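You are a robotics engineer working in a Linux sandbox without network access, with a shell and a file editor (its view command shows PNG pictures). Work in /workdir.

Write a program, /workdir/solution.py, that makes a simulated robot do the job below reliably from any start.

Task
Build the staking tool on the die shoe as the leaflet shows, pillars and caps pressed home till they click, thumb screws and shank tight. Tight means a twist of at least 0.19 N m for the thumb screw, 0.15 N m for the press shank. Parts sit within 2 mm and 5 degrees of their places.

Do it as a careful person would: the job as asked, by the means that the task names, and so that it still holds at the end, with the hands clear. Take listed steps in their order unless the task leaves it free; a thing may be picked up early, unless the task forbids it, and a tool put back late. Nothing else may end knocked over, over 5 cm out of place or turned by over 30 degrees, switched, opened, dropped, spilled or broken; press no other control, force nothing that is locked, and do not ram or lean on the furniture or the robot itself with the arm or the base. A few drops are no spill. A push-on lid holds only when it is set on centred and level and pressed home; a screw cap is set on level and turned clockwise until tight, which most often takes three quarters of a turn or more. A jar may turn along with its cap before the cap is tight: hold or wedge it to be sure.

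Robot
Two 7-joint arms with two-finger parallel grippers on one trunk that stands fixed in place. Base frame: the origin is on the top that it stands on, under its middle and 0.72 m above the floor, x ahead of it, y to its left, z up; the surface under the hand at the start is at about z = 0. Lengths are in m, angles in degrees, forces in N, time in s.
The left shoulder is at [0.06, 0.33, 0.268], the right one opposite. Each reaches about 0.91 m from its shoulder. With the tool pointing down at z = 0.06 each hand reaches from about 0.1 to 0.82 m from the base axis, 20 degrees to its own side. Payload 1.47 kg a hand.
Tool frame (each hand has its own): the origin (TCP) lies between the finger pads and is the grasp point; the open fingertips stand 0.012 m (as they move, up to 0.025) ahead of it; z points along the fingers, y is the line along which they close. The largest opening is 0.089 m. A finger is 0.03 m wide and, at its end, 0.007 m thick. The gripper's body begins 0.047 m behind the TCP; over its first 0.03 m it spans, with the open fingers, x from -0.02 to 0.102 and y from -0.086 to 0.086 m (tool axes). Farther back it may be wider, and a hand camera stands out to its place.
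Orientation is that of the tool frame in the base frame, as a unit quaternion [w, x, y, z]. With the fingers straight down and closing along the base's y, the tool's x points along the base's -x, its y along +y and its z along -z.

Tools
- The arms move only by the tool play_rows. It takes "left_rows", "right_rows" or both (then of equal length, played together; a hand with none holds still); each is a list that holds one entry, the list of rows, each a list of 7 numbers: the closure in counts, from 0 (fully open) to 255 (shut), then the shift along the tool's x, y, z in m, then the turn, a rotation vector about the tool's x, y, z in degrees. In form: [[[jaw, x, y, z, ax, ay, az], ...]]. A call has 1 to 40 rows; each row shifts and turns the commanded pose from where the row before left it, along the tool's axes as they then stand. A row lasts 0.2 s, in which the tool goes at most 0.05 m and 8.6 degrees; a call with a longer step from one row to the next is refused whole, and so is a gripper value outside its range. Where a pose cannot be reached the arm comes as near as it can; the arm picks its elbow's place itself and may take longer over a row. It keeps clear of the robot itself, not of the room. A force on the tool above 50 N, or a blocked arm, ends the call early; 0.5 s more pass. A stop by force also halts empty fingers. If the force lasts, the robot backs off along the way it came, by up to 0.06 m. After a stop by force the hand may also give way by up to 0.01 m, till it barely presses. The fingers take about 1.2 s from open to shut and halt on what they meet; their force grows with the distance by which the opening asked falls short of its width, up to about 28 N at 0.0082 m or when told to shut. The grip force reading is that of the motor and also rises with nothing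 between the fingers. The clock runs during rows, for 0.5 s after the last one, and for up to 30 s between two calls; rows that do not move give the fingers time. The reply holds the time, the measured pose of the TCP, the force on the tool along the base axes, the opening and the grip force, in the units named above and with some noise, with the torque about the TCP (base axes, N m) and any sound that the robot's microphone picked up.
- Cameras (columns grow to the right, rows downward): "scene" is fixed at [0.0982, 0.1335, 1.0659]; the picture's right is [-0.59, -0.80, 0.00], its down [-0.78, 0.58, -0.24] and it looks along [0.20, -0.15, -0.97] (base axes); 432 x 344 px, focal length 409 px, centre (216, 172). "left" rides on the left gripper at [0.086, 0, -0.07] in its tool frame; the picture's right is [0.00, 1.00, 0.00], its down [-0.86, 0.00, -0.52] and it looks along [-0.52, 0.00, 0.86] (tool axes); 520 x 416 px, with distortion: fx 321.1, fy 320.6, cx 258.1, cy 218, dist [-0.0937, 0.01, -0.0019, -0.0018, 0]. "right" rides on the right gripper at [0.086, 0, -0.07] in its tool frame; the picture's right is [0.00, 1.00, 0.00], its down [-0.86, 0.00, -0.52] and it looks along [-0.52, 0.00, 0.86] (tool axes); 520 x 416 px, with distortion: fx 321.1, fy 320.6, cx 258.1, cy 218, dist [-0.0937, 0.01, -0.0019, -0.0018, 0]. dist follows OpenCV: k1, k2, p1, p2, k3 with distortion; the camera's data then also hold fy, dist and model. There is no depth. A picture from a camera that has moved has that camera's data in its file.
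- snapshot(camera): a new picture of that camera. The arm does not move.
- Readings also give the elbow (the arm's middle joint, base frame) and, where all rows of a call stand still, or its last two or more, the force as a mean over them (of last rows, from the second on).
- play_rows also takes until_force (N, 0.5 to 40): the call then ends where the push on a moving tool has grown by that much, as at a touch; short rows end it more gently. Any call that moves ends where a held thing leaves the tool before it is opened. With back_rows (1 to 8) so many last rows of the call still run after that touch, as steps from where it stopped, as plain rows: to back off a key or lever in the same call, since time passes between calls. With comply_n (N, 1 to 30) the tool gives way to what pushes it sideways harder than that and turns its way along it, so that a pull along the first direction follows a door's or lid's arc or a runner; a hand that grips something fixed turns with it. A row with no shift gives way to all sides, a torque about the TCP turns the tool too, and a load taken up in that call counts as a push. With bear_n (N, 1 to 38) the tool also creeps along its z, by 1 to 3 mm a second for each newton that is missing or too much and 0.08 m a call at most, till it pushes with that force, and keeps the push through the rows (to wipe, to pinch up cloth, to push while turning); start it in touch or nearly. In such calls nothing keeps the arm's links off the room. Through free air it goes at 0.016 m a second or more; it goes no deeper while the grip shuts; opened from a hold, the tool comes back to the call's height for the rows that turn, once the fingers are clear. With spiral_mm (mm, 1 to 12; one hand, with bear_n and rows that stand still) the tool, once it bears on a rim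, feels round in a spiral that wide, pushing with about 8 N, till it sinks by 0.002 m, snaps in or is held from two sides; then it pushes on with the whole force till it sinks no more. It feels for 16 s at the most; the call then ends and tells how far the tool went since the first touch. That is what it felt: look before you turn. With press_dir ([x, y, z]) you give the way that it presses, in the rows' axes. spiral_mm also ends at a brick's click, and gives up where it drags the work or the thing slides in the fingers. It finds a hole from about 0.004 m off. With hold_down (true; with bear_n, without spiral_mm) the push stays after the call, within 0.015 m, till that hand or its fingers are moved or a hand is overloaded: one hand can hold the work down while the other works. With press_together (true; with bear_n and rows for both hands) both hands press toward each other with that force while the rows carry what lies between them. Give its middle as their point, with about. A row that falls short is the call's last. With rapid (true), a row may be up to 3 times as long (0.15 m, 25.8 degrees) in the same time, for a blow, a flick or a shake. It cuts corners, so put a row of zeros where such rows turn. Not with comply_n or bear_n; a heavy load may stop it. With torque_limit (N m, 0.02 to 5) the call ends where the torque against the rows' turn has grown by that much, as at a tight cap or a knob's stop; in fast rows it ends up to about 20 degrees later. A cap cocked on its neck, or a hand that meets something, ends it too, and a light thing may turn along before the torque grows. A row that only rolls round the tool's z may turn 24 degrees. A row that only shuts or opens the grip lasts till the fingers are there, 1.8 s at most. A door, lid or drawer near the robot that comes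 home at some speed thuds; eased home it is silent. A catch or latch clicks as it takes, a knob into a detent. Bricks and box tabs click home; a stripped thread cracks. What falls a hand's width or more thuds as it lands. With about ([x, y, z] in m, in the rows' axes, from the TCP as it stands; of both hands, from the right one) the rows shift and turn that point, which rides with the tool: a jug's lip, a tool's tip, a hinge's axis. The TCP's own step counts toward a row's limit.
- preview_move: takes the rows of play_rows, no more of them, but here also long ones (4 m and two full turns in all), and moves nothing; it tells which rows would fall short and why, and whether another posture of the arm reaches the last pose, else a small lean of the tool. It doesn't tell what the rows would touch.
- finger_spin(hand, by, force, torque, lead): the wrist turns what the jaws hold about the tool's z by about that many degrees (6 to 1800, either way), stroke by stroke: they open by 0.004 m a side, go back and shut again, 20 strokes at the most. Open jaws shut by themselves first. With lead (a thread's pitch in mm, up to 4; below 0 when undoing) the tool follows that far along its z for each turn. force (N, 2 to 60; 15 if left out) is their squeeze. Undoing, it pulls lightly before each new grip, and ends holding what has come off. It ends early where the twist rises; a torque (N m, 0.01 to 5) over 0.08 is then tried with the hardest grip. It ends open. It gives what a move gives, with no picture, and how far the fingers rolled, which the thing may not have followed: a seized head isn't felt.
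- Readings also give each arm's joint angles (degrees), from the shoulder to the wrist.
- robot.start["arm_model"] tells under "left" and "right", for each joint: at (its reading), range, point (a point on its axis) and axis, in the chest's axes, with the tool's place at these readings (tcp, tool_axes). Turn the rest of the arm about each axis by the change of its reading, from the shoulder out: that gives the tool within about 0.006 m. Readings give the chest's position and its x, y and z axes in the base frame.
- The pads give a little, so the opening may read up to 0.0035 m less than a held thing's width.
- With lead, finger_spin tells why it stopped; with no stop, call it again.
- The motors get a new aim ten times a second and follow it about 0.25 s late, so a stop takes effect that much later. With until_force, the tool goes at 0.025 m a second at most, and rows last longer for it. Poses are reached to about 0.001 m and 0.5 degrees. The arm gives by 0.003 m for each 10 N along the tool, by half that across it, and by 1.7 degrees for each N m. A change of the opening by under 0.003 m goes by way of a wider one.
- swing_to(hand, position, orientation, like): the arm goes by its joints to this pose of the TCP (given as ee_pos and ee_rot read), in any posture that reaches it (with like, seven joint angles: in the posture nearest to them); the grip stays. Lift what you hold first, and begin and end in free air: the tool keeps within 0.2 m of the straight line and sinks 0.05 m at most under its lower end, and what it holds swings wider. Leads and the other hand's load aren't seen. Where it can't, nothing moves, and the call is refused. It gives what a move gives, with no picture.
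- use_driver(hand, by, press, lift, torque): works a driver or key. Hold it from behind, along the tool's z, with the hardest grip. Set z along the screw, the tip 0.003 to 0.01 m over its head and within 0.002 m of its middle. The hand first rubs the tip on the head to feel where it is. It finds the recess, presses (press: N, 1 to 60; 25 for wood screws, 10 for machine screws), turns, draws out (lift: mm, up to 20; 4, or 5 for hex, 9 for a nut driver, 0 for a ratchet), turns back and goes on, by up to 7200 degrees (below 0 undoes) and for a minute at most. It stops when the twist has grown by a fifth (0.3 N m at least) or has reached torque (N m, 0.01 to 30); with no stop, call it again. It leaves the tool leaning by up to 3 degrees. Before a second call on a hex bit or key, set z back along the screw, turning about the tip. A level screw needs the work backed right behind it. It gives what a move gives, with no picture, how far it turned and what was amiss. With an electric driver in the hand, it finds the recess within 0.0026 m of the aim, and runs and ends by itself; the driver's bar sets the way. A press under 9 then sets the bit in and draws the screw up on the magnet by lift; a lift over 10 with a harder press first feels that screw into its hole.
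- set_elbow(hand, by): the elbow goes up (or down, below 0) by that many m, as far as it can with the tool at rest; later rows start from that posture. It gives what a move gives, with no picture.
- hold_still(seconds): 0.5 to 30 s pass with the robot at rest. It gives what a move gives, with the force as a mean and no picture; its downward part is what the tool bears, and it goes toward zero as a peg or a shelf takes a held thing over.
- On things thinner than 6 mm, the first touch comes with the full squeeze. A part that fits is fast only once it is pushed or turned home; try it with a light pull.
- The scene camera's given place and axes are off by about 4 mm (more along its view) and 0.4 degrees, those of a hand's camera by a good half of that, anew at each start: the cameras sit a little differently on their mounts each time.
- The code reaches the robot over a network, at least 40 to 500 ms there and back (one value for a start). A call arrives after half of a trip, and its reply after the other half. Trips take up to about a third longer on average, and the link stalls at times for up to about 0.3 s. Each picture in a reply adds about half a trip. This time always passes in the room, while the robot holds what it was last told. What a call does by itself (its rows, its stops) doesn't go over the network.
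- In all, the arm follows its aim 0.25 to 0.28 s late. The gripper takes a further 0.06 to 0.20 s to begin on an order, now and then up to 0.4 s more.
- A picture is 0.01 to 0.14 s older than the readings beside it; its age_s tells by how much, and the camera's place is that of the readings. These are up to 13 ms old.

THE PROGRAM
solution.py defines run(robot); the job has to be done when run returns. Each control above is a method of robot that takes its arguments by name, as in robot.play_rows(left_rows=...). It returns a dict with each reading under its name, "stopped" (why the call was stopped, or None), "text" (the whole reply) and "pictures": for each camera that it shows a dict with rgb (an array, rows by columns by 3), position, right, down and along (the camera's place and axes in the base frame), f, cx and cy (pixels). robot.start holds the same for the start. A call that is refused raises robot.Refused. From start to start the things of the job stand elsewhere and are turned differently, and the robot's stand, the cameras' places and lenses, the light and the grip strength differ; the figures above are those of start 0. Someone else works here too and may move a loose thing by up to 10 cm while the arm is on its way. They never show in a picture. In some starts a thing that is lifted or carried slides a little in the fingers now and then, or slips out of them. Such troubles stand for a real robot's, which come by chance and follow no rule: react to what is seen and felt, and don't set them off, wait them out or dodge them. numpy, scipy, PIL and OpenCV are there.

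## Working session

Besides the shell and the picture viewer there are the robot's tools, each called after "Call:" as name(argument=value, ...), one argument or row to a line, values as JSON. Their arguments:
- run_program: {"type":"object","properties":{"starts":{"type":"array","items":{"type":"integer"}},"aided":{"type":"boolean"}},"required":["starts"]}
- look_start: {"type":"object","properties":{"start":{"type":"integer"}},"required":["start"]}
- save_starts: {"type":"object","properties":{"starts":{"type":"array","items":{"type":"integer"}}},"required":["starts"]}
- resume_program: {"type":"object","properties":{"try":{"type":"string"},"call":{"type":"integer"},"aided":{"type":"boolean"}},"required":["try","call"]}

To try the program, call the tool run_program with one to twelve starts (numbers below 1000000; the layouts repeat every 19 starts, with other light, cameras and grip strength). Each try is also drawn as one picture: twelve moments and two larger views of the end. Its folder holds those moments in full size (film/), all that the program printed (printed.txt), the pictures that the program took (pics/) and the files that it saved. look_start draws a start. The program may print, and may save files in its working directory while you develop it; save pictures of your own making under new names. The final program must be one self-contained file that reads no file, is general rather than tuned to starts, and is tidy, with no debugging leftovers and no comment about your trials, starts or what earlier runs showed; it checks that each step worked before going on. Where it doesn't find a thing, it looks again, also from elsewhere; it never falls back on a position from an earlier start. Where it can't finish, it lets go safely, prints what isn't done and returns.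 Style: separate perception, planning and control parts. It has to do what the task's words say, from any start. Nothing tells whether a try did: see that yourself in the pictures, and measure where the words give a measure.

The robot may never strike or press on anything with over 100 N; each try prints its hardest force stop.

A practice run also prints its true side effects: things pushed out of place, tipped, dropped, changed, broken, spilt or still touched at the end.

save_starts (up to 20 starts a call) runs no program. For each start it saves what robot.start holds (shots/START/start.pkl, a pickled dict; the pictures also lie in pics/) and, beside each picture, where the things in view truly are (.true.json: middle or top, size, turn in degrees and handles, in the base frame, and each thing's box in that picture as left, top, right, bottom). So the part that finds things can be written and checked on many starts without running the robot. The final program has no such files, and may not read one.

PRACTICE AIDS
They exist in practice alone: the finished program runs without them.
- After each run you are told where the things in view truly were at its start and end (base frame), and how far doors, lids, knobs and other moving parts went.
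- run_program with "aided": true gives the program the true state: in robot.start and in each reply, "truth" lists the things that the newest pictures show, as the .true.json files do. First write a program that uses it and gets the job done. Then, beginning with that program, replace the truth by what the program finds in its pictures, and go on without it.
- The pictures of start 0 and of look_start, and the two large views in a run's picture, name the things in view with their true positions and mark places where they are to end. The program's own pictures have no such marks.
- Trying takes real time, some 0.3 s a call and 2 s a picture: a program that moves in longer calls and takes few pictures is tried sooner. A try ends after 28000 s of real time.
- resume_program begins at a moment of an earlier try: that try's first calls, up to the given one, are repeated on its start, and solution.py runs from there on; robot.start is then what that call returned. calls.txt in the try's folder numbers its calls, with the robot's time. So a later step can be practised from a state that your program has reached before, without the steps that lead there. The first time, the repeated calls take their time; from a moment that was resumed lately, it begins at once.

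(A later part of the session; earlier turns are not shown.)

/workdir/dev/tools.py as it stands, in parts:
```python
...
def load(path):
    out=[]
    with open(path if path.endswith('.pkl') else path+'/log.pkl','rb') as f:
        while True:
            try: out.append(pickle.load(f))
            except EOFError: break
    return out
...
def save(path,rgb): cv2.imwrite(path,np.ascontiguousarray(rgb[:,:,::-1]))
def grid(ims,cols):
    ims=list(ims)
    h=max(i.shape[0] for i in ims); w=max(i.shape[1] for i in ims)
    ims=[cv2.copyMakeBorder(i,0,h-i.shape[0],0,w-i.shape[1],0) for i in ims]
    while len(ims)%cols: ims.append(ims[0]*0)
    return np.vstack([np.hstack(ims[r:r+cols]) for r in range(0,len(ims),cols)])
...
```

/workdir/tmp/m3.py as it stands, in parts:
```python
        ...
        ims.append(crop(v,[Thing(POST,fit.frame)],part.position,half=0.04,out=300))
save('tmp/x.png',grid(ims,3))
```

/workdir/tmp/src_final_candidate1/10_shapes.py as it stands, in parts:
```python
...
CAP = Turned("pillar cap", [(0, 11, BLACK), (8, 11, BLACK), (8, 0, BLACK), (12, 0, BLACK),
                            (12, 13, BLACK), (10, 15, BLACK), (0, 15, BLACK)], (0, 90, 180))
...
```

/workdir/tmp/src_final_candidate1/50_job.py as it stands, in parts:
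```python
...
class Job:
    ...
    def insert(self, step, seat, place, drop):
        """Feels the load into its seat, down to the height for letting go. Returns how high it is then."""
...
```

Call:
run_program(
  starts=[300,301,302,303,304,305],
)

```text
start 300: the program ran to its end; ended at 1853 s after 820 calls; force stops 0; side effects: none; picture: runs/042_start300/film.png
truly, at the start (base frame, m): anvil block middle [0.296, -0.126, 0.008], turned 148.0 degrees; punch plate middle [0.465, -0.209, 0.006], turned -83.0 degrees; backing plate middle [0.441, 0.043, 0.008], turned 150.0 degrees; dowel pin middle [0.265, 0.158, 0.015], turned 48.0 degrees; stop post middle [0.479, 0.169, 0.029], turned 9.0 degrees; die spring middle [0.352, -0.23, 0.024], turned 75.0 degrees; staking punch middle [0.536, 0.29, 0.004], turned 34.0 degrees; dowel pin middle [0.247, 0.229, 0.015], turned 149.0 degrees; stop post middle [0.179, 0.272, 0.029], turned -98.0 degrees; die spring middle [0.384, -0.087, 0.024], turned -134.0 degrees; staking punch middle [0.549, 0.399, 0.004], turned -131.0 degrees; guide pillar middle [0.423, 0.385, 0.05], turned -90.0 degrees; thumb screw middle [0.418, 0.154, 0.02], turned -43.0 degrees; pillar cap middle [0.169, 0.115, 0.008], turned 122.0 degrees; guide pillar middle [0.423, 0.335, 0.05], turned -90.0 degrees; thumb screw middle [0.475, 0.208, 0.02], turned 66.0 degrees
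truly, at the end (base frame, m): punch plate middle [0.318, 0.05, 0.074], turned -90.0 degrees; backing plate middle [0.318, 0.049, 0.088], turned 90.0 degrees; thumb screw middle [0.318, 0.017, 0.094], turned -89.0 degrees; thumb screw middle [0.318, 0.083, 0.094], turned -19.0 degrees; pillar cap middle [0.318, 0.122, 0.094], turned 92.0 degrees; press shank middle [0.318, 0.049, 0.117], turned 55.0 degrees
Done: fit the dowel pin
Done: fit the dowel pin
Done: fit the anvil block
Done: fit the stop post
Done: fit the stop post
Done: fit the guide pillar
Done: fit the guide pillar
Done: fit the die spring
Done: fit the die spring
Done: fit the punch plate
Done: fit the staking punch
Done: fit the staking punch
Done: fit the backing plate
Done: fit the thumb screw
Done: fit the thumb screw
Done: fasten the thumb screw
Done: fasten the thumb screw
Done: fit the press shank
Done: fasten the press shank
Done: fit the pillar cap
Done: fit the pillar cap

start 301: the program ran to its end; ended at 1828 s after 955 calls; force stops 0; side effects: none; picture: runs/042_start301/film.png
truly, at the start (base frame, m): anvil block middle [0.195, -0.276, 0.008], turned -84.0 degrees; punch plate middle [0.394, -0.309, 0.006], turned 37.0 degrees; dowel pin middle [0.477, 0.05, 0.015], turned 44.0 degrees; stop post middle [0.505, 0.256, 0.029], turned 48.0 degrees; die spring middle [0.224, -0.108, 0.024], turned 80.0 degrees; staking punch middle [0.401, -0.142, 0.004], turned -128.0 degrees; dowel pin middle [0.203, -0.01, 0.015], turned 34.0 degrees; stop post middle [0.24, 0.255, 0.029], turned -90.0 degrees; die spring middle [0.446, -0.503, 0.024], turned -108.0 degrees; staking punch middle [0.457, 0.113, 0.004], turned 8.0 degrees; guide pillar middle [0.423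, 0.185, 0.05], turned -90.0 degrees; thumb screw middle [0.564, 0.133, 0.02], turned -144.0 degrees; pillar cap middle [0.229, -0.516, 0.008], turned -173.0 degrees; guide pillar middle [0.423, 0.135, 0.05], turned -90.0 degrees; thumb screw middle [0.254, -0.235, 0.02], turned 62.0 degrees; pillar cap middle [0.385, -0.476, 0.008], turned -116.0 degrees
truly, at the end (base frame, m): anvil block middle [0.319, -0.15, 0.028], turned -90.0 degrees; punch plate middle [0.318, -0.15, 0.074], turned 90.0 degrees; backing plate middle [0.318, -0.15, 0.088], turned -90.0 degrees; die spring middle [0.318, -0.222, 0.044], turned 55.0 degrees; die spring middle [0.318, -0.078, 0.044], turned 8.0 degrees; guide pillar middle [0.318, -0.078, 0.05], turned -131.0 degrees; thumb screw middle [0.318, -0.117, 0.094], turned 124.0 degrees; pillar cap middle [0.318, -0.078, 0.094], turned -21.0 degrees; guide pillar middle [0.318, -0.222, 0.05], turned -124.0 degrees; thumb screw middle [0.318, -0.183, 0.094], turned 115.0 degrees; pillar cap middle [0.318, -0.222, 0.095], turned -30.0 degrees; press shank middle [0.318, -0.15, 0.117], turned 116.0 degrees
Done: fit the dowel pin
Done: fit the dowel pin
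Done: fit the anvil block
Done: fit the stop post
Done: fit the stop post
Done: fit the guide pillar
Done: fit the guide pillar
Done: fit the die spring
Done: fit the die spring
Done: fit the punch plate
Done: fit the staking punch
Done: fit the staking punch
Done: fit the backing plate
Done: fit the thumb screw
Done: fit the thumb screw
Done: fasten the thumb screw
Done: fasten the thumb screw
Done: fit the press shank
Done: fasten the press shank
Done: fit the pillar cap
Done: fit the pillar cap

start 302: the program ran to its end; ended at 2998 s after 1251 calls; force stops 0; side effects: none; picture: runs/042_start302/film.png
truly, at the start (base frame, m): anvil block middle [0.273, -0.113, 0.008], turned 104.0 degrees; punch plate middle [0.416, 0.038, 0.006], turned -105.0 degrees; backing plate middle [0.218, -0.269, 0.008], turned 142.0 degrees; dowel pin middle [0.444, 0.284, 0.015], turned -40.0 degrees; stop post middle [0.327, 0.102, 0.029], turned -116.0 degrees; die spring middle [0.391, 0.164, 0.024], turned 67.0 degrees; staking punch middle [0.184, 0.284, 0.004], turned -13.0 degrees; stop post middle [0.318, 0.442, 0.034], turned -138.0 degrees; die spring middle [0.131, -0.187, 0.024], turned -108.0 degrees; staking punch middle [0.362, 0.214, 0.004], turned 68.0 degrees; guide pillar middle [0.373, 0.485, 0.05], turned -90.0 degrees; thumb screw middle [0.501, 0.461, 0.02], turned 73.0 degrees; pillar cap middle [0.437, -0.179, 0.008], turned 164.0 degrees; guide pillar middle [0.373, 0.435, 0.05], turned -90.0 degrees; thumb screw middle [0.158, 0.073, 0.02], turned -108.0 degrees; press shank middle [0.318, 0.03, 0.028], turned -90.0 degrees
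truly, at the end (base frame, m): anvil block middle [0.268, 0.15, 0.028], turned 90.0 degrees; punch plate middle [0.268, 0.15, 0.074], turned -90.0 degrees; backing plate middle [0.268, 0.15, 0.088], turned 90.0 degrees; guide pillar middle [0.268, 0.222, 0.05], turned -179.0 degrees; thumb screw middle [0.268, 0.183, 0.094], turned -3.0 degrees; pillar cap middle [0.268, 0.222, 0.094], turned -97.0 degrees; guide pillar middle [0.268, 0.078, 0.05], turned -165.0 degrees; thumb screw middle [0.268, 0.117, 0.094], turned -170.0 degrees; pillar cap middle [0.268, 0.078, 0.094], turned -116.0 degrees; press shank middle [0.268, 0.15, 0.117], turned -85.0 degrees
Trouble with the stop post: stopped in row 1 (left hand): the held thing left the tool; the commanded pose is now the measured one
Done: fit the dowel pin
Done: fit the dowel pin
Done: fit the anvil block
Done: fit the stop post
Trouble with the stop post: it came free only with a long pull, and needs a new grip
Done: fit the stop post
Done: fit the guide pillar
Done: fit the guide pillar
Done: fit the die spring
Trouble with the die spring: it is no longer between the fingers
Done: fit the die spring
Trouble with the punch plate: stopped in row 5 (right hand): the held thing left the tool; the commanded pose is now the measured one
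Done: fit the punch plate
Done: fit the staking punch
Done: fit the staking punch
Done: fit the backing plate
Trouble with the thumb screw: stopped (right hand): the held thing left the tool; the commanded pose is now the measured one
Done: fit the thumb screw
Done: fit the thumb screw
Done: fasten the thumb screw
Done: fasten the thumb screw
Done: fit the press shank
Done: fasten the press shank
Done: fit the pillar cap
Done: fit the pillar cap

start 303: the program ran to its end; ended at 2542 s after 1126 calls; force stops 0; side effects: none; picture: runs/042_start303/film.png
truly, at the start (base frame, m): anvil block middle [0.136, -0.144, 0.008], turned 129.0 degrees; punch plate middle [0.242, -0.142, 0.006], turned -80.0 degrees; backing plate middle [0.314, 0.036, 0.008], turned 78.0 degrees; dowel pin middle [0.354, 0.445, 0.015], turned -70.0 degrees; stop post middle [0.395, 0.073, 0.029], turned 48.0 degrees; die spring middle [0.466, -0.262, 0.024], turned 109.0 degrees; staking punch middle [0.333, 0.531, 0.004], turned -54.0 degrees; dowel pin middle [0.416, 0.468, 0.015], turned -149.0 degrees; stop post middle [0.385, 0.196, 0.029], turned 61.0 degrees; die spring middle [0.3, -0.329, 0.024], turned -136.0 degrees; staking punch middle [0.223, 0.223, 0.004], turned -51.0 degrees; guide pillar middle [0.323, 0.435, 0.05], turned -90.0 degrees; thumb screw middle [0.306, 0.223, 0.02], turned -130.0 degrees; pillar cap middle [0.118, 0.102, 0.008], turned 30.0 degrees; guide pillar middle [0.323, 0.385, 0.05], turned -90.0 degrees; thumb screw middle [0.341, 0.16, 0.02], turned 51.0 degrees
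truly, at the end (base frame, m): anvil block middle [0.218, 0.1, 0.028], turned 90.0 degrees; punch plate middle [0.218, 0.1, 0.074], turned -90.0 degrees; backing plate middle [0.218, 0.099, 0.088], turned 90.0 degrees; die spring middle [0.219, 0.028, 0.044], turned -162.0 degrees; thumb screw middle [0.218, 0.133, 0.094], turned 149.0 degrees; pillar cap middle [0.218, 0.172, 0.094], turned 17.0 degrees; thumb screw middle [0.218, 0.067, 0.094], turned 41.0 degrees; pillar cap middle [0.218, 0.028, 0.094], turned 45.0 degrees; press shank middle [0.218, 0.099, 0.117], turned 81.0 degrees
Done: fit the dowel pin
Done: fit the dowel pin
Done: fit the anvil block
Done: fit the stop post
Done: fit the stop post
Done: fit the guide pillar
Done: fit the guide pillar
Done: fit the die spring
Done: fit the die spring
Done: fit the punch plate
Done: fit the staking punch
Done: fit the staking punch
Done: fit the backing plate
Done: fit the thumb screw
Done: fit the thumb screw
Done: fasten the thumb screw
Done: fasten the thumb screw
Done: fit the press shank
Done: fasten the press shank
Trouble with the pillar cap: it is no longer between the fingers
Done: fit the pillar cap
Done: fit the pillar cap

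start 304: the program ran to its end; ended at 1675 s after 827 calls; force stops 0; side effects: none; picture: runs/042_start304/film.png
truly, at the start (base frame, m): anvil block middle [0.424, -0.009, 0.008], turned 169.0 degrees; punch plate middle [0.429, -0.344, 0.006], turned -71.0 degrees; backing plate middle [0.28, -0.35, 0.008], turned 39.0 degrees; dowel pin middle [0.569, 0.206, 0.015], turned 123.0 degrees; stop post middle [0.416, -0.142, 0.029], turned -15.0 degrees; die spring middle [0.192, -0.014, 0.024], turned -108.0 degrees; staking punch middle [0.209, 0.367, 0.004], turned 62.0 degrees; dowel pin middle [0.295, 0.333, 0.015], turned -110.0 degrees; stop post middle [0.49, 0.263, 0.029], turned 170.0 degrees; die spring middle [0.299, -0.457, 0.024], turned -134.0 degrees; staking punch middle [0.459, 0.054, 0.004], turned -48.0 degrees; guide pillar middle [0.423, 0.285, 0.05], turned -90.0 degrees; thumb screw middle [0.46, 0.127, 0.02], turned 23.0 degrees; pillar cap middle [0.069, -0.194, 0.008], turned 174.0 degrees; guide pillar middle [0.423, 0.235, 0.05], turned -90.0 degrees; thumb screw middle [0.253, 0.117, 0.02], turned 132.0 degrees
truly, at the end (base frame, m): anvil block middle [0.318, -0.05, 0.028], turned -90.0 degrees; punch plate middle [0.318, -0.051, 0.074], turned 90.0 degrees; backing plate middle [0.318, -0.05, 0.088], turned 90.0 degrees; guide pillar middle [0.318, 0.022, 0.05], turned -124.0 degrees; thumb screw middle [0.318, -0.018, 0.094], turned -33.0 degrees; pillar cap middle [0.318, 0.022, 0.094], turned 42.0 degrees; thumb screw middle [0.318, -0.084, 0.094], turned 83.0 degrees; pillar cap middle [0.318, -0.122, 0.094], turned -161.0 degrees; press shank middle [0.318, -0.05, 0.117], turned 42.0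 degrees
Done: fit the dowel pin
Done: fit the dowel pin
Done: fit the anvil block
Done: fit the stop post
Done: fit the stop post
Done: fit the guide pillar
Done: fit the guide pillar
Done: fit the die spring
Trouble with the die spring: it is no longer between the fingers
Done: fit the die spring
Done: fit the punch plate
Done: fit the staking punch
Done: fit the staking punch
Done: fit the backing plate
Done: fit the thumb screw
Done: fit the thumb screw
Done: fasten the thumb screw
Done: fasten the thumb screw
Done: fit the press shank
Done: fasten the press shank
Done: fit the pillar cap
Done: fit the pillar cap

start 305: the program ran to its end; ended at 2252 s after 1004 calls; force stops 0; side effects: none; picture: runs/042_start305/film.png
truly, at the start (base frame, m): anvil block middle [0.406, -0.064, 0.008], turned 154.0 degrees; punch plate middle [0.505, -0.2, 0.006], turned -162.0 degrees; backing plate middle [0.379, 0.035, 0.008], turned -84.0 degrees; dowel pin middle [0.593, 0.366, 0.015], turned 34.0 degrees; stop post middle [0.205, 0.448, 0.029], turned -124.0 degrees; die spring middle [0.304, 0.034, 0.024], turned -85.0 degrees; staking punch middle [0.452, 0.149, 0.004], turned 171.0 degrees; dowel pin middle [0.24, 0.376, 0.015], turned -157.0 degrees; stop post middle [0.557, 0.56, 0.029], turned -25.0 degrees; staking punch middle [0.201, 0.208, 0.004], turned -15.0 degrees; guide pillar middle [0.423, 0.535, 0.05], turned -90.0 degrees; thumb screw middle [0.43, 0.234, 0.02], turned -25.0 degrees; pillar cap middle [0.214, 0.071, 0.008], turned -124.0 degrees; guide pillar middle [0.423, 0.485, 0.05], turned -90.0 degrees; thumb screw middle [0.377, 0.253, 0.02], turned 100.0 degrees; press shank middle [0.49, 0.397, 0.012],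 turned -86.0 degrees
truly, at the end (base frame, m): anvil block middle [0.318, 0.201, 0.028], turned -90.0 degrees; punch plate middle [0.318, 0.199, 0.074], turned -90.0 degrees; backing plate middle [0.318, 0.2, 0.088], turned -90.0 degrees; die spring middle [0.319, 0.128, 0.044], turned -45.0 degrees; die spring middle [0.319, 0.272, 0.044], turned 127.0 degrees; thumb screw middle [0.318, 0.166, 0.094], turned -54.0 degrees; pillar cap middle [0.318, 0.128, 0.094], turned -101.0 degrees; thumb screw middle [0.318, 0.232, 0.094], turned 65.0 degrees; pillar cap middle [0.318, 0.272, 0.095], turned -114.0 degrees; press shank middle [0.318, 0.2, 0.117], turned 103.0 degrees
Done: fit the dowel pin
Done: fit the dowel pin
Done: fit the anvil block
Done: fit the stop post
Done: fit the stop post
Done: fit the guide pillar
Done: fit the guide pillar
Done: fit the die spring
Done: fit the die spring
Done: fit the punch plate
Done: fit the staking punch
Done: fit the staking punch
Done: fit the backing plate
Done: fit the thumb screw
Done: fit the thumb screw
Done: fasten the thumb screw
Done: fasten the thumb screw
Done: fit the press shank
Done: fasten the press shank
Done: fit the pillar cap
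Done: fit the pillar cap
```

```bash
cd /workdir; ls runs/042_start300 ; ls runs/042_start300/film; ls runs/042_start300/pics | tail -8; tail -3 runs/042_start300/calls.txt | cut -c1-200; grep -i "spin" runs/042_start300/calls.txt | cut -c1-220 | head
```

```text
calls.txt
film
film.png
pics
printed.txt
solution.py
00_0s.png
01_50s.png
02_89s.png
03_150s.png
04_264s.png
05_415s.png
06_576s.png
07_793s.png
08_978s.png
09_1204s.png
10_1477s.png
11_1853s.png
840_left.json
840_left.png
846_left.json
846_left.png
855_left.json
855_left.png
862_left.json
862_left.png
818 1848.6 s swing_to
819 1850.5 s swing_to
820 1852.9 s play_rows
646 1273.1 s finger_spin
647 1318.0 s finger_spin
660 1402.0 s finger_spin
661 1449.5 s finger_spin
696 1524.3 s finger_spin
712 1610.1 s finger_spin
713 1645.1 s finger_spin
```

View /workdir/runs/042_start302/film.png

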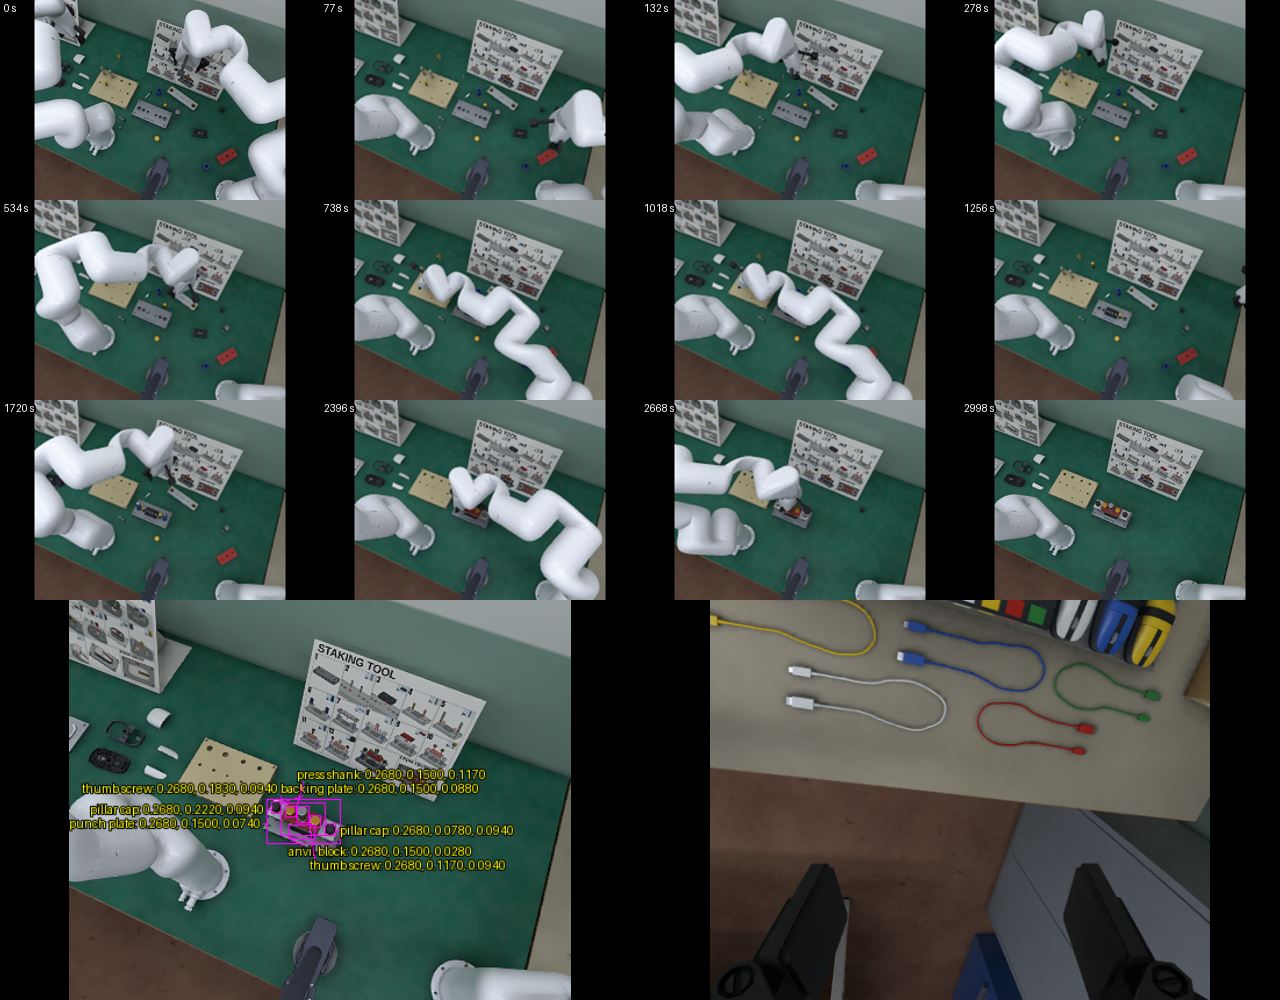

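Call:
run_program(
  starts=[306,307,308,309,310,311],
)

```text
start 306: the program ran to its end; ended at 1932 s after 860 calls; force stops 0; side effects: none; picture: runs/043_start306/film.png
truly, at the start (base frame, m): anvil block middle [0.219, -0.008, 0.008], turned -165.0 degrees; punch plate middle [0.545, -0.24, 0.006], turned 19.0 degrees; backing plate middle [0.353, -0.177, 0.008], turned -5.0 degrees; dowel pin middle [0.45, 0.159, 0.015], turned 139.0 degrees; stop post middle [0.429, 0.066, 0.029], turned 156.0 degrees; staking punch middle [0.129, 0.251, 0.004], turned 69.0 degrees; dowel pin middle [0.127, 0.149, 0.015], turned -79.0 degrees; stop post middle [0.478, -0.035, 0.029], turned 114.0 degrees; die spring middle [0.396, -0.406, 0.024], turned -103.0 degrees; staking punch middle [0.376, 0.082, 0.004], turned 161.0 degrees; guide pillar middle [0.423, 0.385, 0.05], turned -90.0 degrees; thumb screw middle [0.478, 0.1, 0.02], turned 149.0 degrees; pillar cap middle [0.204, -0.077, 0.008], turned -102.0 degrees; guide pillar middle [0.423, 0.335, 0.05], turned -90.0 degrees; thumb screw middle [0.207, 0.135, 0.02], turned -112.0 degrees; pillar cap middle [0.351, -0.075, 0.008], turned -90.0 degrees
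truly, at the end (base frame, m): anvil block middle [0.318, 0.051, 0.028], turned -90.0 degrees; punch plate middle [0.318, 0.05, 0.074], turned 90.0 degrees; backing plate middle [0.318, 0.05, 0.088], turned -90.0 degrees; die spring middle [0.318, -0.023, 0.044], turned 163.0 degrees; die spring middle [0.318, 0.122, 0.044], turned 3.0 degrees; thumb screw middle [0.318, 0.083, 0.094], turned 133.0 degrees; pillar cap middle [0.318, 0.122, 0.094], turned -126.0 degrees; thumb screw middle [0.318, 0.017, 0.094], turned -148.0 degrees; pillar cap middle [0.318, -0.022, 0.094], turned -116.0 degrees; press shank middle [0.318, 0.05, 0.117], turned 175.0 degrees
Trouble with the staking punch: the hand met something on its way down
Done: fit the dowel pin
Done: fit the dowel pin
Done: fit the anvil block
Done: fit the stop post
Done: fit the stop post
Done: fit the guide pillar
Done: fit the guide pillar
Done: fit the die spring
Done: fit the die spring
Done: fit the punch plate
Done: fit the staking punch
Done: fit the staking punch
Done: fit the backing plate
Done: fit the thumb screw
Done: fit the thumb screw
Done: fasten the thumb screw
Done: fasten the thumb screw
Done: fit the press shank
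Done: fasten the press shank
Done: fit the pillar cap
Done: fit the pillar cap

start 307: the program ran to its end; ended at 2560 s after 1253 calls; force stops 0; side effects: none; picture: runs/043_start307/film.png
truly, at the start (base frame, m): anvil block middle [0.346, 0.173, 0.008], turned -40.0 degrees; punch plate middle [0.409, -0.177, 0.006], turned -91.0 degrees; backing plate middle [0.096, 0.083, 0.008], turned -35.0 degrees; dowel pin middle [0.132, 0.252, 0.015], turned 155.0 degrees; stop post middle [0.143, 0.164, 0.029], turned 161.0 degrees; die spring middle [0.369, -0.016, 0.024], turned -161.0 degrees; staking punch middle [0.396, 0.479, 0.004], turned 91.0 degrees; dowel pin middle [0.381, 0.451, 0.015], turned -106.0 degrees; stop post middle [0.391, 0.385, 0.029], turned -49.0 degrees; staking punch middle [0.471, 0.519, 0.004], turned -120.0 degrees; guide pillar middle [0.323, 0.485, 0.05], turned -90.0 degrees; thumb screw middle [0.387, 0.344, 0.02], turned -87.0 degrees; pillar cap middle [0.36, -0.306, 0.008], turned 16.0 degrees; guide pillar middle [0.323, 0.435, 0.05], turned -90.0 degrees; thumb screw middle [0.065, 0.166, 0.02], turned 155.0 degrees; pillar cap middle [0.307, -0.031, 0.008], turned -150.0 degrees
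truly, at the end (base frame, m): anvil block middle [0.218, 0.149, 0.028], turned -90.0 degrees; punch plate middle [0.218, 0.15, 0.074], turned -90.0 degrees; backing plate middle [0.218, 0.149, 0.088], turned -90.0 degrees; die spring middle [0.219, 0.078, 0.044], turned -119.0 degrees; die spring middle [0.218, 0.223, 0.044], turned 125.0 degrees; thumb screw middle [0.218, 0.183, 0.094], turned -98.0 degrees; pillar cap middle [0.218, 0.078, 0.094], turned -160.0 degrees; thumb screw middle [0.218, 0.117, 0.094], turned 122.0 degrees; pillar cap middle [0.218, 0.222, 0.094], turned -95.0 degrees; press shank middle [0.218, 0.149, 0.117], turned 149.0 degrees
Trouble with the press shank: the fingers didn't close on it as expected
Done: fit the dowel pin
Done: fit the dowel pin
Done: fit the anvil block
Done: fit the stop post
Done: fit the stop post
Trouble with the guide pillar: stopped (left hand): the held thing left the tool; the commanded pose is now the measured one
Done: fit the guide pillar
Done: fit the guide pillar
Done: fit the die spring
Done: fit the die spring
Done: fit the punch plate
Done: fit the staking punch
Done: fit the staking punch
Done: fit the backing plate
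Done: fit the thumb screw
Trouble with the thumb screw: stopped in row 5 (right hand): the held thing left the tool; the commanded pose is now the measured one
Done: fit the thumb screw
Done: fasten the thumb screw
Done: fasten the thumb screw
Done: fit the press shank
Done: fasten the press shank
Trouble with the pillar cap: stopped in row 1 (right hand): the held thing left the tool; the commanded pose is now the measured one
Trouble with the pillar cap: there is no way to grip it or to push it
Done: fit the pillar cap
Done: fit the pillar cap

start 308: the program ran to its end; ended at 2163 s after 890 calls; force stops 0; side effects: none; picture: runs/043_start308/film.png
truly, at the start (base frame, m): anvil block middle [0.121, 0.077, 0.008], turned -23.0 degrees; punch plate middle [0.365, -0.086, 0.006], turned -169.0 degrees; backing plate middle [0.197, -0.308, 0.008], turned -178.0 degrees; stop post middle [0.405, 0.275, 0.029], turned 150.0 degrees; die spring middle [0.232, -0.064, 0.024], turned -82.0 degrees; staking punch middle [0.442, 0.294, 0.004], turned 83.0 degrees; stop post middle [0.419, 0.187, 0.029], turned -132.0 degrees; die spring middle [0.43, 0.111, 0.024], turned -9.0 degrees; staking punch middle [0.358, 0.19, 0.004], turned 80.0 degrees; guide pillar middle [0.373, 0.435, 0.05], turned -90.0 degrees; thumb screw middle [0.208, 0.308, 0.02], turned 123.0 degrees; pillar cap middle [0.288, -0.314, 0.008], turned -125.0 degrees; guide pillar middle [0.373, 0.385, 0.05], turned -90.0 degrees; thumb screw middle [0.136, 0.191, 0.02], turned -83.0 degrees; pillar cap middle [0.246, -0.162, 0.008], turned 20.0 degrees; press shank middle [0.352, 0.151, 0.012], turned -84.0 degrees
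truly, at the end (base frame, m): anvil block middle [0.268, 0.099, 0.028], turned -90.0 degrees; punch plate middle [0.268, 0.099, 0.074], turned -90.0 degrees; backing plate middle [0.268, 0.099, 0.088], turned 90.0 degrees; die spring middle [0.268, 0.172, 0.044], turned 28.0 degrees; thumb screw middle [0.268, 0.132, 0.094], turned 111.0 degrees; pillar cap middle [0.268, 0.172, 0.094], turned 63.0 degrees; thumb screw middle [0.268, 0.066, 0.094], turned -115.0 degrees; pillar cap middle [0.268, 0.028, 0.094], turned 3.0 degrees; press shank middle [0.268, 0.099, 0.117], turned -34.0 degrees
Done: fit the dowel pin
Done: fit the dowel pin
Done: fit the anvil block
Done: fit the stop post
Done: fit the stop post
Done: fit the guide pillar
Done: fit the guide pillar
Done: fit the die spring
Done: fit the die spring
Done: fit the punch plate
Done: fit the staking punch
Done: fit the staking punch
Done: fit the backing plate
Done: fit the thumb screw
Done: fit the thumb screw
Done: fasten the thumb screw
Done: fasten the thumb screw
Done: fit the press shank
Done: fasten the press shank
Done: fit the pillar cap
Done: fit the pillar cap

start 309: the program ran to its end; ended at 3114 s after 1327 calls; force stops 0; side effects: none; picture: runs/043_start309/film.png
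truly, at the start (base frame, m): anvil block middle [0.285, -0.343, 0.008], turned -176.0 degrees; punch plate middle [0.367, -0.108, 0.006], turned 174.0 degrees; dowel pin middle [0.383, 0.089, 0.015], turned 99.0 degrees; stop post middle [0.193, 0.508, 0.029], turned -6.0 degrees; staking punch middle [0.428, 0.122, 0.004], turned 166.0 degrees; dowel pin middle [0.237, 0.52, 0.015], turned -29.0 degrees; stop post middle [0.434, 0.359, 0.029], turned -117.0 degrees; staking punch middle [0.401, 0.026, 0.004], turned 171.0 degrees; guide pillar middle [0.373, 0.485, 0.05], turned -90.0 degrees; thumb screw middle [0.179, 0.298, 0.02], turned -106.0 degrees; guide pillar middle [0.373, 0.435, 0.05], turned -90.0 degrees; thumb screw middle [0.268, 0.268, 0.008], turned 175.0 degrees; pillar cap middle [0.345, 0.087, 0.008], turned -4.0 degrees; press shank middle [0.397, 0.576, 0.028], turned 176.0 degrees; leaflet middle [0.577, 0.15, 0.133], turned -90.0 degrees; left click button middle [0.323, 0.589, 0.009], turned -87.0 degrees
truly, at the end (base frame, m): punch plate middle [0.268, 0.15, 0.074], turned -90.0 degrees; backing plate middle [0.268, 0.15, 0.088], turned 91.0 degrees; die spring middle [0.268, 0.223, 0.044], turned 23.0 degrees; thumb screw middle [0.268, 0.117, 0.094], turned 118.0 degrees; pillar cap middle [0.268, 0.222, 0.094], turned 128.0 degrees; thumb screw middle [0.268, 0.183, 0.094], turned -110.0 degrees; pillar cap middle [0.268, 0.078, 0.094], turned 96.0 degrees; press shank middle [0.268, 0.15, 0.117], turned 92.0 degrees
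Trouble with the thumb screw: the hand met something on its way down
Done: fit the dowel pin
Done: fit the dowel pin
Done: fit the anvil block
Done: fit the stop post
Done: fit the stop post
Done: fit the guide pillar
Done: fit the guide pillar
Trouble with the die spring: stopped in row 1 (right hand): the held thing left the tool; the commanded pose is now the measured one
Done: fit the die spring
Done: fit the die spring
Done: fit the punch plate
Done: fit the staking punch
Done: fit the staking punch
Done: fit the backing plate
Trouble with the thumb screw: stopped in row 5 (right hand): the held thing left the tool; the commanded pose is now the measured one
Done: fit the thumb screw
Trouble with the thumb screw: stopped in row 1 (left hand): the held thing left the tool; the commanded pose is now the measured one
Done: fit the thumb screw
Done: fasten the thumb screw
Done: fasten the thumb screw
Done: fit the press shank
Done: fasten the press shank
Done: fit the pillar cap
Done: fit the pillar cap

start 310: the program ran to its end; ended at 2243 s after 1207 calls; force stops 0; side effects: none; picture: runs/043_start310/film.png
truly, at the start (base frame, m): anvil block middle [0.348, -0.227, 0.008], turned 61.0 degrees; punch plate middle [0.4, -0.365, 0.006], turned -172.0 degrees; backing plate middle [0.136, -0.187, 0.008], turned -147.0 degrees; dowel pin middle [0.455, 0.162, 0.015], turned 127.0 degrees; stop post middle [0.469, -0.137, 0.029], turned 159.0 degrees; die spring middle [0.505, -0.261, 0.024], turned 21.0 degrees; staking punch middle [0.412, 0.335, 0.004], turned -25.0 degrees; dowel pin middle [0.452, 0.3, 0.015], turned 83.0 degrees; stop post middle [0.169, 0.178, 0.029], turned -114.0 degrees; die spring middle [0.423, -0.265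, 0.024], turned -34.0 degrees; staking punch middle [0.372, -0.077, 0.004], turned 165.0 degrees; guide pillar middle [0.423, 0.285, 0.05], turned -90.0 degrees; thumb screw middle [0.234, 0.083, 0.02], turned -122.0 degrees; pillar cap middle [0.144, -0.074, 0.008], turned 166.0 degrees; guide pillar middle [0.423, 0.235, 0.05], turned -90.0 degrees; thumb screw middle [0.31, -0.154, 0.02], turned 117.0 degrees
truly, at the end (base frame, m): anvil block middle [0.318, -0.051, 0.028], turned 90.0 degrees; punch plate middle [0.318, -0.05, 0.074], turned -90.0 degrees; backing plate middle [0.318, -0.05, 0.088], turned -90.0 degrees; die spring middle [0.318, 0.022, 0.044], turned 118.0 degrees; thumb screw middle [0.318, -0.083, 0.094], turned 164.0 degrees; pillar cap middle [0.318, 0.022, 0.094], turned 156.0 degrees; thumb screw middle [0.318, -0.017, 0.094], turned 89.0 degrees; pillar cap middle [0.318, -0.122, 0.094], turned 52.0 degrees; press shank middle [0.318, -0.05, 0.117], turned 164.0 degrees
Done: fit the dowel pin
Done: fit the dowel pin
Done: fit the anvil block
Done: fit the stop post
Done: fit the stop post
Done: fit the guide pillar
Done: fit the guide pillar
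Done: fit the die spring
Done: fit the die spring
Done: fit the punch plate
Done: fit the staking punch
Done: fit the staking punch
Done: fit the backing plate
Done: fit the thumb screw
Done: fit the thumb screw
Done: fasten the thumb screw
Done: fasten the thumb screw
Done: fit the press shank
Done: fasten the press shank
Done: fit the pillar cap
Done: fit the pillar cap

start 311: the program ran to its end; ended at 1811 s after 939 calls; force stops 0; side effects: none; picture: runs/043_start311/film.png
truly, at the start (base frame, m): anvil block middle [0.214, -0.01, 0.008], turned 112.0 degrees; punch plate middle [0.339, -0.355, 0.006], turned 60.0 degrees; backing plate middle [0.387, -0.159, 0.008], turned 29.0 degrees; dowel pin middle [0.461, 0.441, 0.015], turned -166.0 degrees; stop post middle [0.46, 0.049, 0.029], turned 18.0 degrees; die spring middle [0.474, -0.15, 0.024], turned -19.0 degrees; staking punch middle [0.552, 0.358, 0.004], turned -144.0 degrees; dowel pin middle [0.501, 0.085, 0.015], turned -62.0 degrees; stop post middle [0.237, 0.108, 0.029], turned 138.0 degrees; die spring middle [0.296, -0.151, 0.024], turned 53.0 degrees; staking punch middle [0.507, 0.299, 0.004], turned 112.0 degrees; guide pillar middle [0.423, 0.385, 0.05], turned -90.0 degrees; thumb screw middle [0.508, 0.439, 0.02], turned -137.0 degrees; pillar cap middle [0.581, -0.199, 0.008], turned 174.0 degrees; guide pillar middle [0.423, 0.335, 0.05], turned -90.0 degrees; thumb screw middle [0.243, 0.28, 0.02], turned 89.0 degrees
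truly, at the end (base frame, m): anvil block middle [0.319, 0.05, 0.028], turned 90.0 degrees; punch plate middle [0.318, 0.05, 0.074], turned -90.0 degrees; backing plate middle [0.318, 0.05, 0.088], turned 90.0 degrees; thumb screw middle [0.318, 0.083, 0.094], turned 138.0 degrees; pillar cap middle [0.318, 0.122, 0.094], turned -155.0 degrees; thumb screw middle [0.318, 0.017, 0.094], turned 48.0 degrees; pillar cap middle [0.318, -0.022, 0.094], turned 2.0 degrees; press shank middle [0.318, 0.05, 0.117], turned -118.0 degrees
Done: fit the dowel pin
Done: fit the dowel pin
Done: fit the anvil block
Done: fit the stop post
Done: fit the stop post
Done: fit the guide pillar
Done: fit the guide pillar
Done: fit the die spring
Trouble with the die spring: it is no longer between the fingers
Done: fit the die spring
Done: fit the punch plate
Done: fit the staking punch
Done: fit the staking punch
Done: fit the backing plate
Done: fit the thumb screw
Done: fit the thumb screw
Done: fasten the thumb screw
Done: fasten the thumb screw
Done: fit the press shank
Done: fasten the press shank
Done: fit the pillar cap
Done: fit the pillar cap
```

```bash
cd /workdir; export OMP_NUM_THREADS=1; cat > tmp/v1.py <<'EOF'
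import sys,glob,json,re; sys.path.insert(0,'dev')
from off import *
print('cap height',CAP.size*1000,'nominal centre',87+CAP.size[2]*500)
for f in sorted(glob.glob('runs/04[01]*/out.txt')):
    L=open(f).read().split('\n'); res=[]; n=0
    for l in L:
        if 'heard' in l: n+=l.count('snap')
        if l.startswith('Done'):
            if 'pillar' in l: res.append(n)
            n=0
    print(f.split('/')[1],'snaps per pillar, pillar, cap, cap:',res)
ims=[]
for d in sorted(glob.glob('runs/04[23]_start*')):
    end=cv2.imread(sorted(glob.glob(d+'/film/*.png'))[-1])[...,::-1]
    pics=sorted(glob.glob(d+'/pics/*.png'),key=lambda p:int(re.match(r'\d+',p.split('/')[-1])[0]))
    last=cv2.imread(pics[-1])[...,::-1]
    a=cv2.resize(end,(330,263),interpolation=cv2.INTER_AREA); b=cv2.resize(last,(330,263),interpolation=cv2.INTER_AREA)
    cv2.putText(a,d[-3:],(4,18),0,0.6,(255,255,0),2); ims+=[a,b]
save('tmp/x.png',grid(ims,4))
EOF
python tmp/v1.py; cat runs/043_start311/pics/$(ls runs/043_start311/pics | grep json | tail -1) | tr -d ' \n' | cut -c1-500
```

```text
cap height [24.  23.4 15. ] nominal centre 94.5
040_start137 snaps per pillar, pillar, cap, cap: [1, 1, 1, 1]
040_start171 snaps per pillar, pillar, cap, cap: [1, 1, 1, 1]
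040_start173 snaps per pillar, pillar, cap, cap: [1, 1]
040_start177 snaps per pillar, pillar, cap, cap: [1, 1, 1, 2]
040_start183 snaps per pillar, pillar, cap, cap: [1, 1, 1, 1]
040_start188 snaps per pillar, pillar, cap, cap: []
041_start188 snaps per pillar, pillar, cap, cap: [1, 1, 1, 1]
041_start192 snaps per pillar, pillar, cap, cap: [1, 1, 2, 1]
041_start194 snaps per pillar, pillar, cap, cap: [1, 1, 1, 1]
041_start197 snaps per pillar, pillar, cap, cap: [1, 1, 1, 1]
041_start198 snaps per pillar, pillar, cap, cap: [1, 1, 1, 1]
041_start201 snaps per pillar, pillar, cap, cap: [1, 1, 1, 2]
041_start203 snaps per pillar, pillar, cap, cap: [1, 1, 2, 1]
041_start207 snaps per pillar, pillar, cap, cap: [1, 1, 1, 1]
{"position":[0.3463,0.0239,0.2049],"right":[-0.966,-0.2582,0.012],"down":[-0.1694,0.6673,0.7253],"along":[-0.1953,0.6987,-0.6883],"f":321.1,"cx":258.1,"cy":218.0,"fy":320.6,"dist":[-0.0937,0.01,-0.0019,-0.0018,0],"model":"radial","age_s":0.018}
```

View /workdir/tmp/x.png

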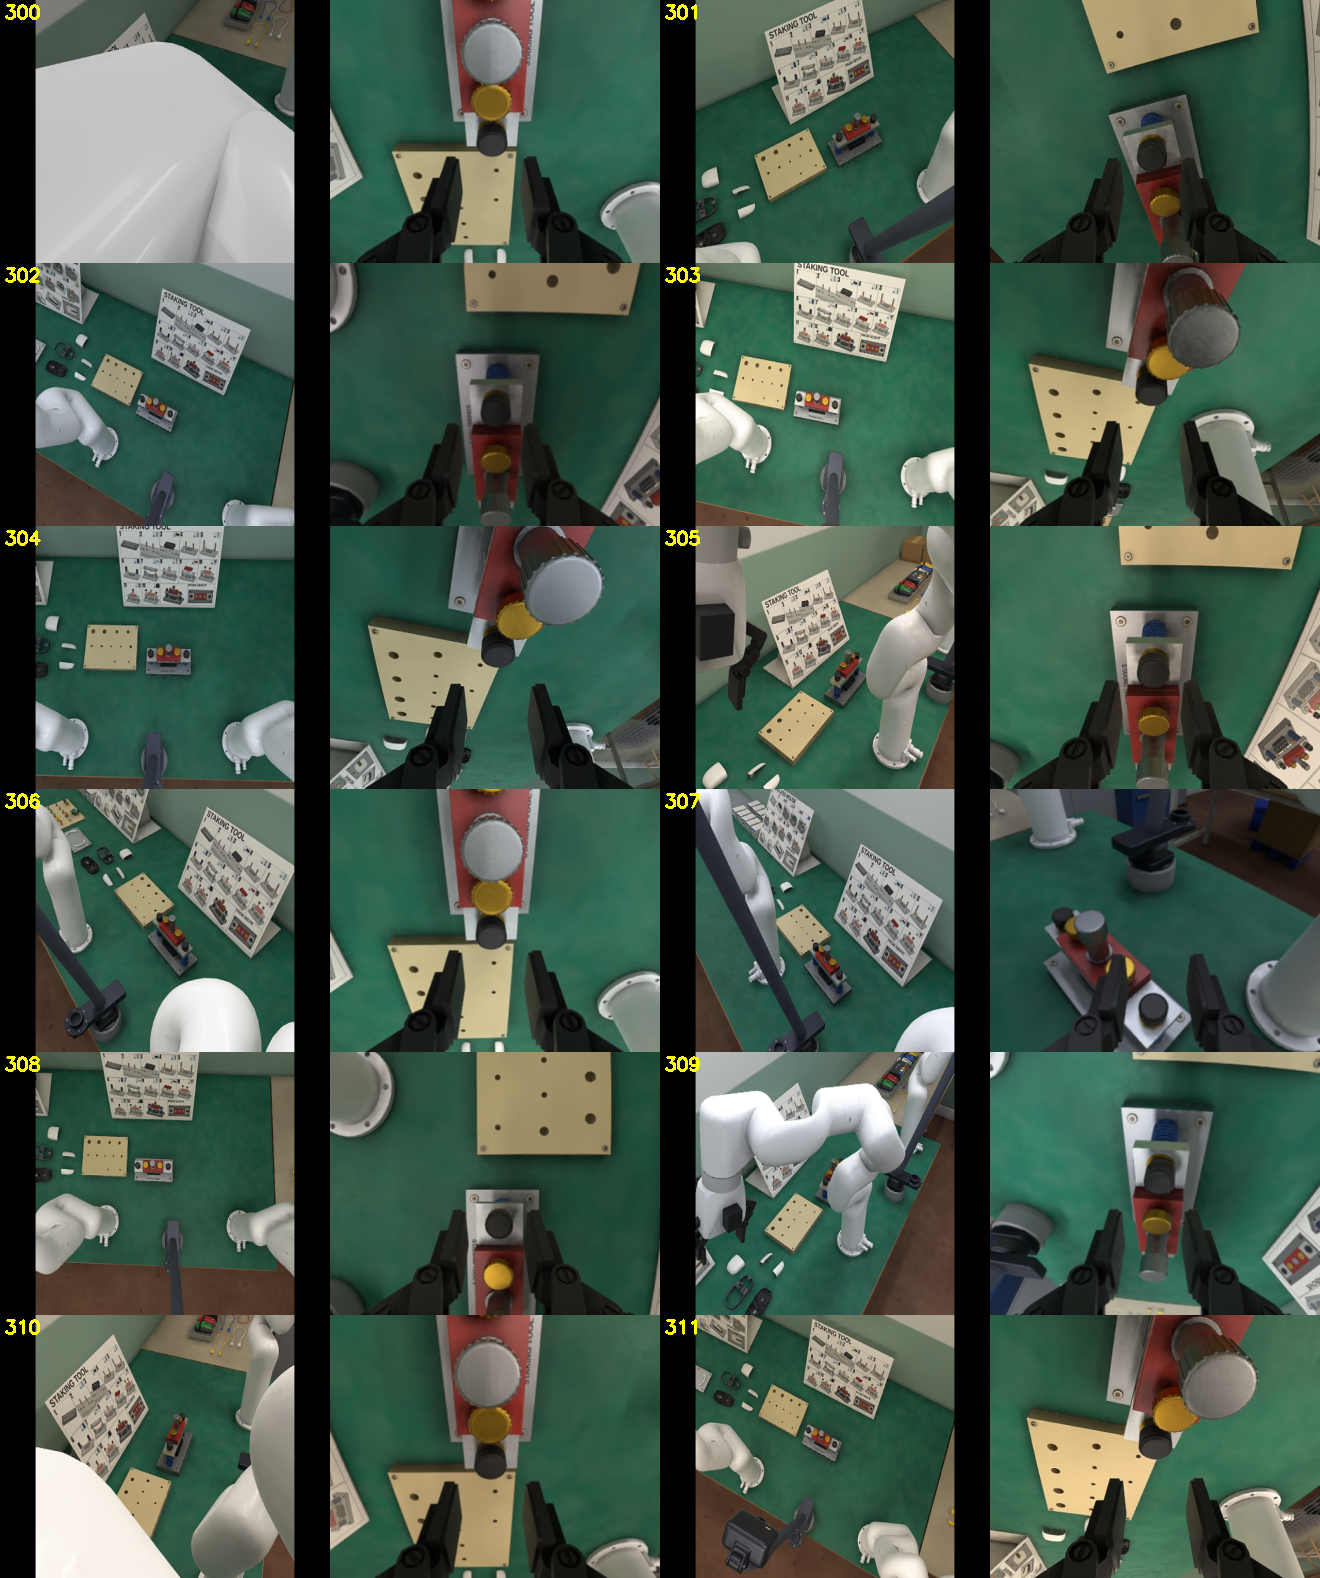

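```bash
cd /workdir; export OMP_NUM_THREADS=1; cat > tmp/v2.py <<'EOF'
import sys,glob,json,re; sys.path.insert(0,'dev')
from off import *
C={300:(.318,.05),301:(.318,-.15),302:(.268,.15),303:(.218,.1),304:(.318,-.05),305:(.318,.2),306:(.318,.05),307:(.218,.15),308:(.268,.1),309:(.268,.15),310:(.318,-.05),311:(.318,.05)}
def proj(j,p):
    R=np.array([j['right'],j['down'],j['along']]); q=R@(np.array(p)-j['position'])
    if q[2]<0.05: return None,9
    x=q[:2]/q[2]; r=x@x; x=x*(1+j['dist'][0]*r+j['dist'][1]*r*r)
    return x*j['f']+[j['cx'],j['cy']],q[2]
def patch(im,j,p):
    uv,d=proj(j,p)
    if uv is None or not(8<uv[0]<512 and 8<uv[1]<408): return None
    u,v=uv.astype(int); return im[v-1:v+2,u-1:u+2].reshape(-1,3).mean(0)+1
def cr(im,j,p,half):
    uv,d=proj(j,p); s=220/(2*half*j['f']/d)
    return cv2.warpAffine(im,np.array([[s,0,110-s*uv[0]],[0,s,110-s*uv[1]]]),(220,220),flags=cv2.INTER_CUBIC)
ims=[]
for d in sorted(glob.glob('runs/04[23]_start*')):
    s=int(d[-3:]); x,y=C[s]; a=b=None; red=False
    for p in sorted(glob.glob(d+'/pics/*_[lr]*.png'),key=lambda p:int(re.match(r'\d+',p.split('/')[-1])[0])):
        j=json.load(open(p[:-3]+'json')); im=cv2.imread(p)[...,::-1].copy()
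        if proj(j,(x,y,0.05))[1]>0.33: continue
        tops=[patch(im,j,(x,y+k*0.047,0.062)) for k in(-1,1)]
        if all(t is not None and t[0]>1.8*t[2] and t[1]>1.5*t[2] and t[0]>t[1] for t in tops) and a is None and not red: a=cr(im,j,(x,y,0.035),0.08)
        sides=[patch(im,j,(x+k*0.014,y,0.08)) for k in(-1,1)]; heads=[patch(im,j,(x,y+k*0.007,0.088)) for k in(-1,1)]
        if a is not None and all(t is not None for t in sides+heads):
            if all(t[0]>1.7*t[1] for t in sides): red=True
            elif not red and all(t.max()<1.4*t.min() for t in sides) and max(h.mean() for h in heads)<0.6*min(t.mean() for t in sides): b=cr(im,j,(x,y,0.082),0.04)
    a,b=(np.zeros((220,220,3),np.uint8) if t is None else t for t in(a,b))
    cv2.putText(a,str(s),(4,18),0,0.6,(255,255,0),2); ims+=[a,b]
save('tmp/x.png',grid(ims,6))
EOF
python tmp/v2.py; grep -c "left the tool" runs/04[23]_start*/printed.txt | tr '\n' ' '; echo; cat runs/04[23]_start*/printed.txt | grep -v ^Done | sed -E 's/^Trouble with the [a-z ]+: //; s/stopped.*left the tool.*/DROP/' | sort | uniq -c; md5sum solution.py runs/042_start300/solution.py runs/043_start311/solution.py
```

```text
runs/042_start300/printed.txt:0 runs/042_start301/printed.txt:0 runs/042_start302/printed.txt:3 runs/042_start303/printed.txt:0 runs/042_start304/printed.txt:0 runs/042_start305/printed.txt:0 runs/043_start306/printed.txt:0 runs/043_start307/printed.txt:3 runs/043_start308/printed.txt:0 runs/043_start309/printed.txt:3 runs/043_start310/printed.txt:0 runs/043_start311/printed.txt:0 
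      9 DROP
      1 it came free only with a long pull, and needs a new grip
      4 it is no longer between the fingers
      1 the fingers didn't close on it as expected
      2 the hand met something on its way down
      1 there is no way to grip it or to push it
e72b21a6b61ae263d00f57a08cbf2c5c  solution.py
e72b21a6b61ae263d00f57a08cbf2c5c  runs/042_start300/solution.py
e72b21a6b61ae263d00f57a08cbf2c5c  runs/043_start311/solution.py
```

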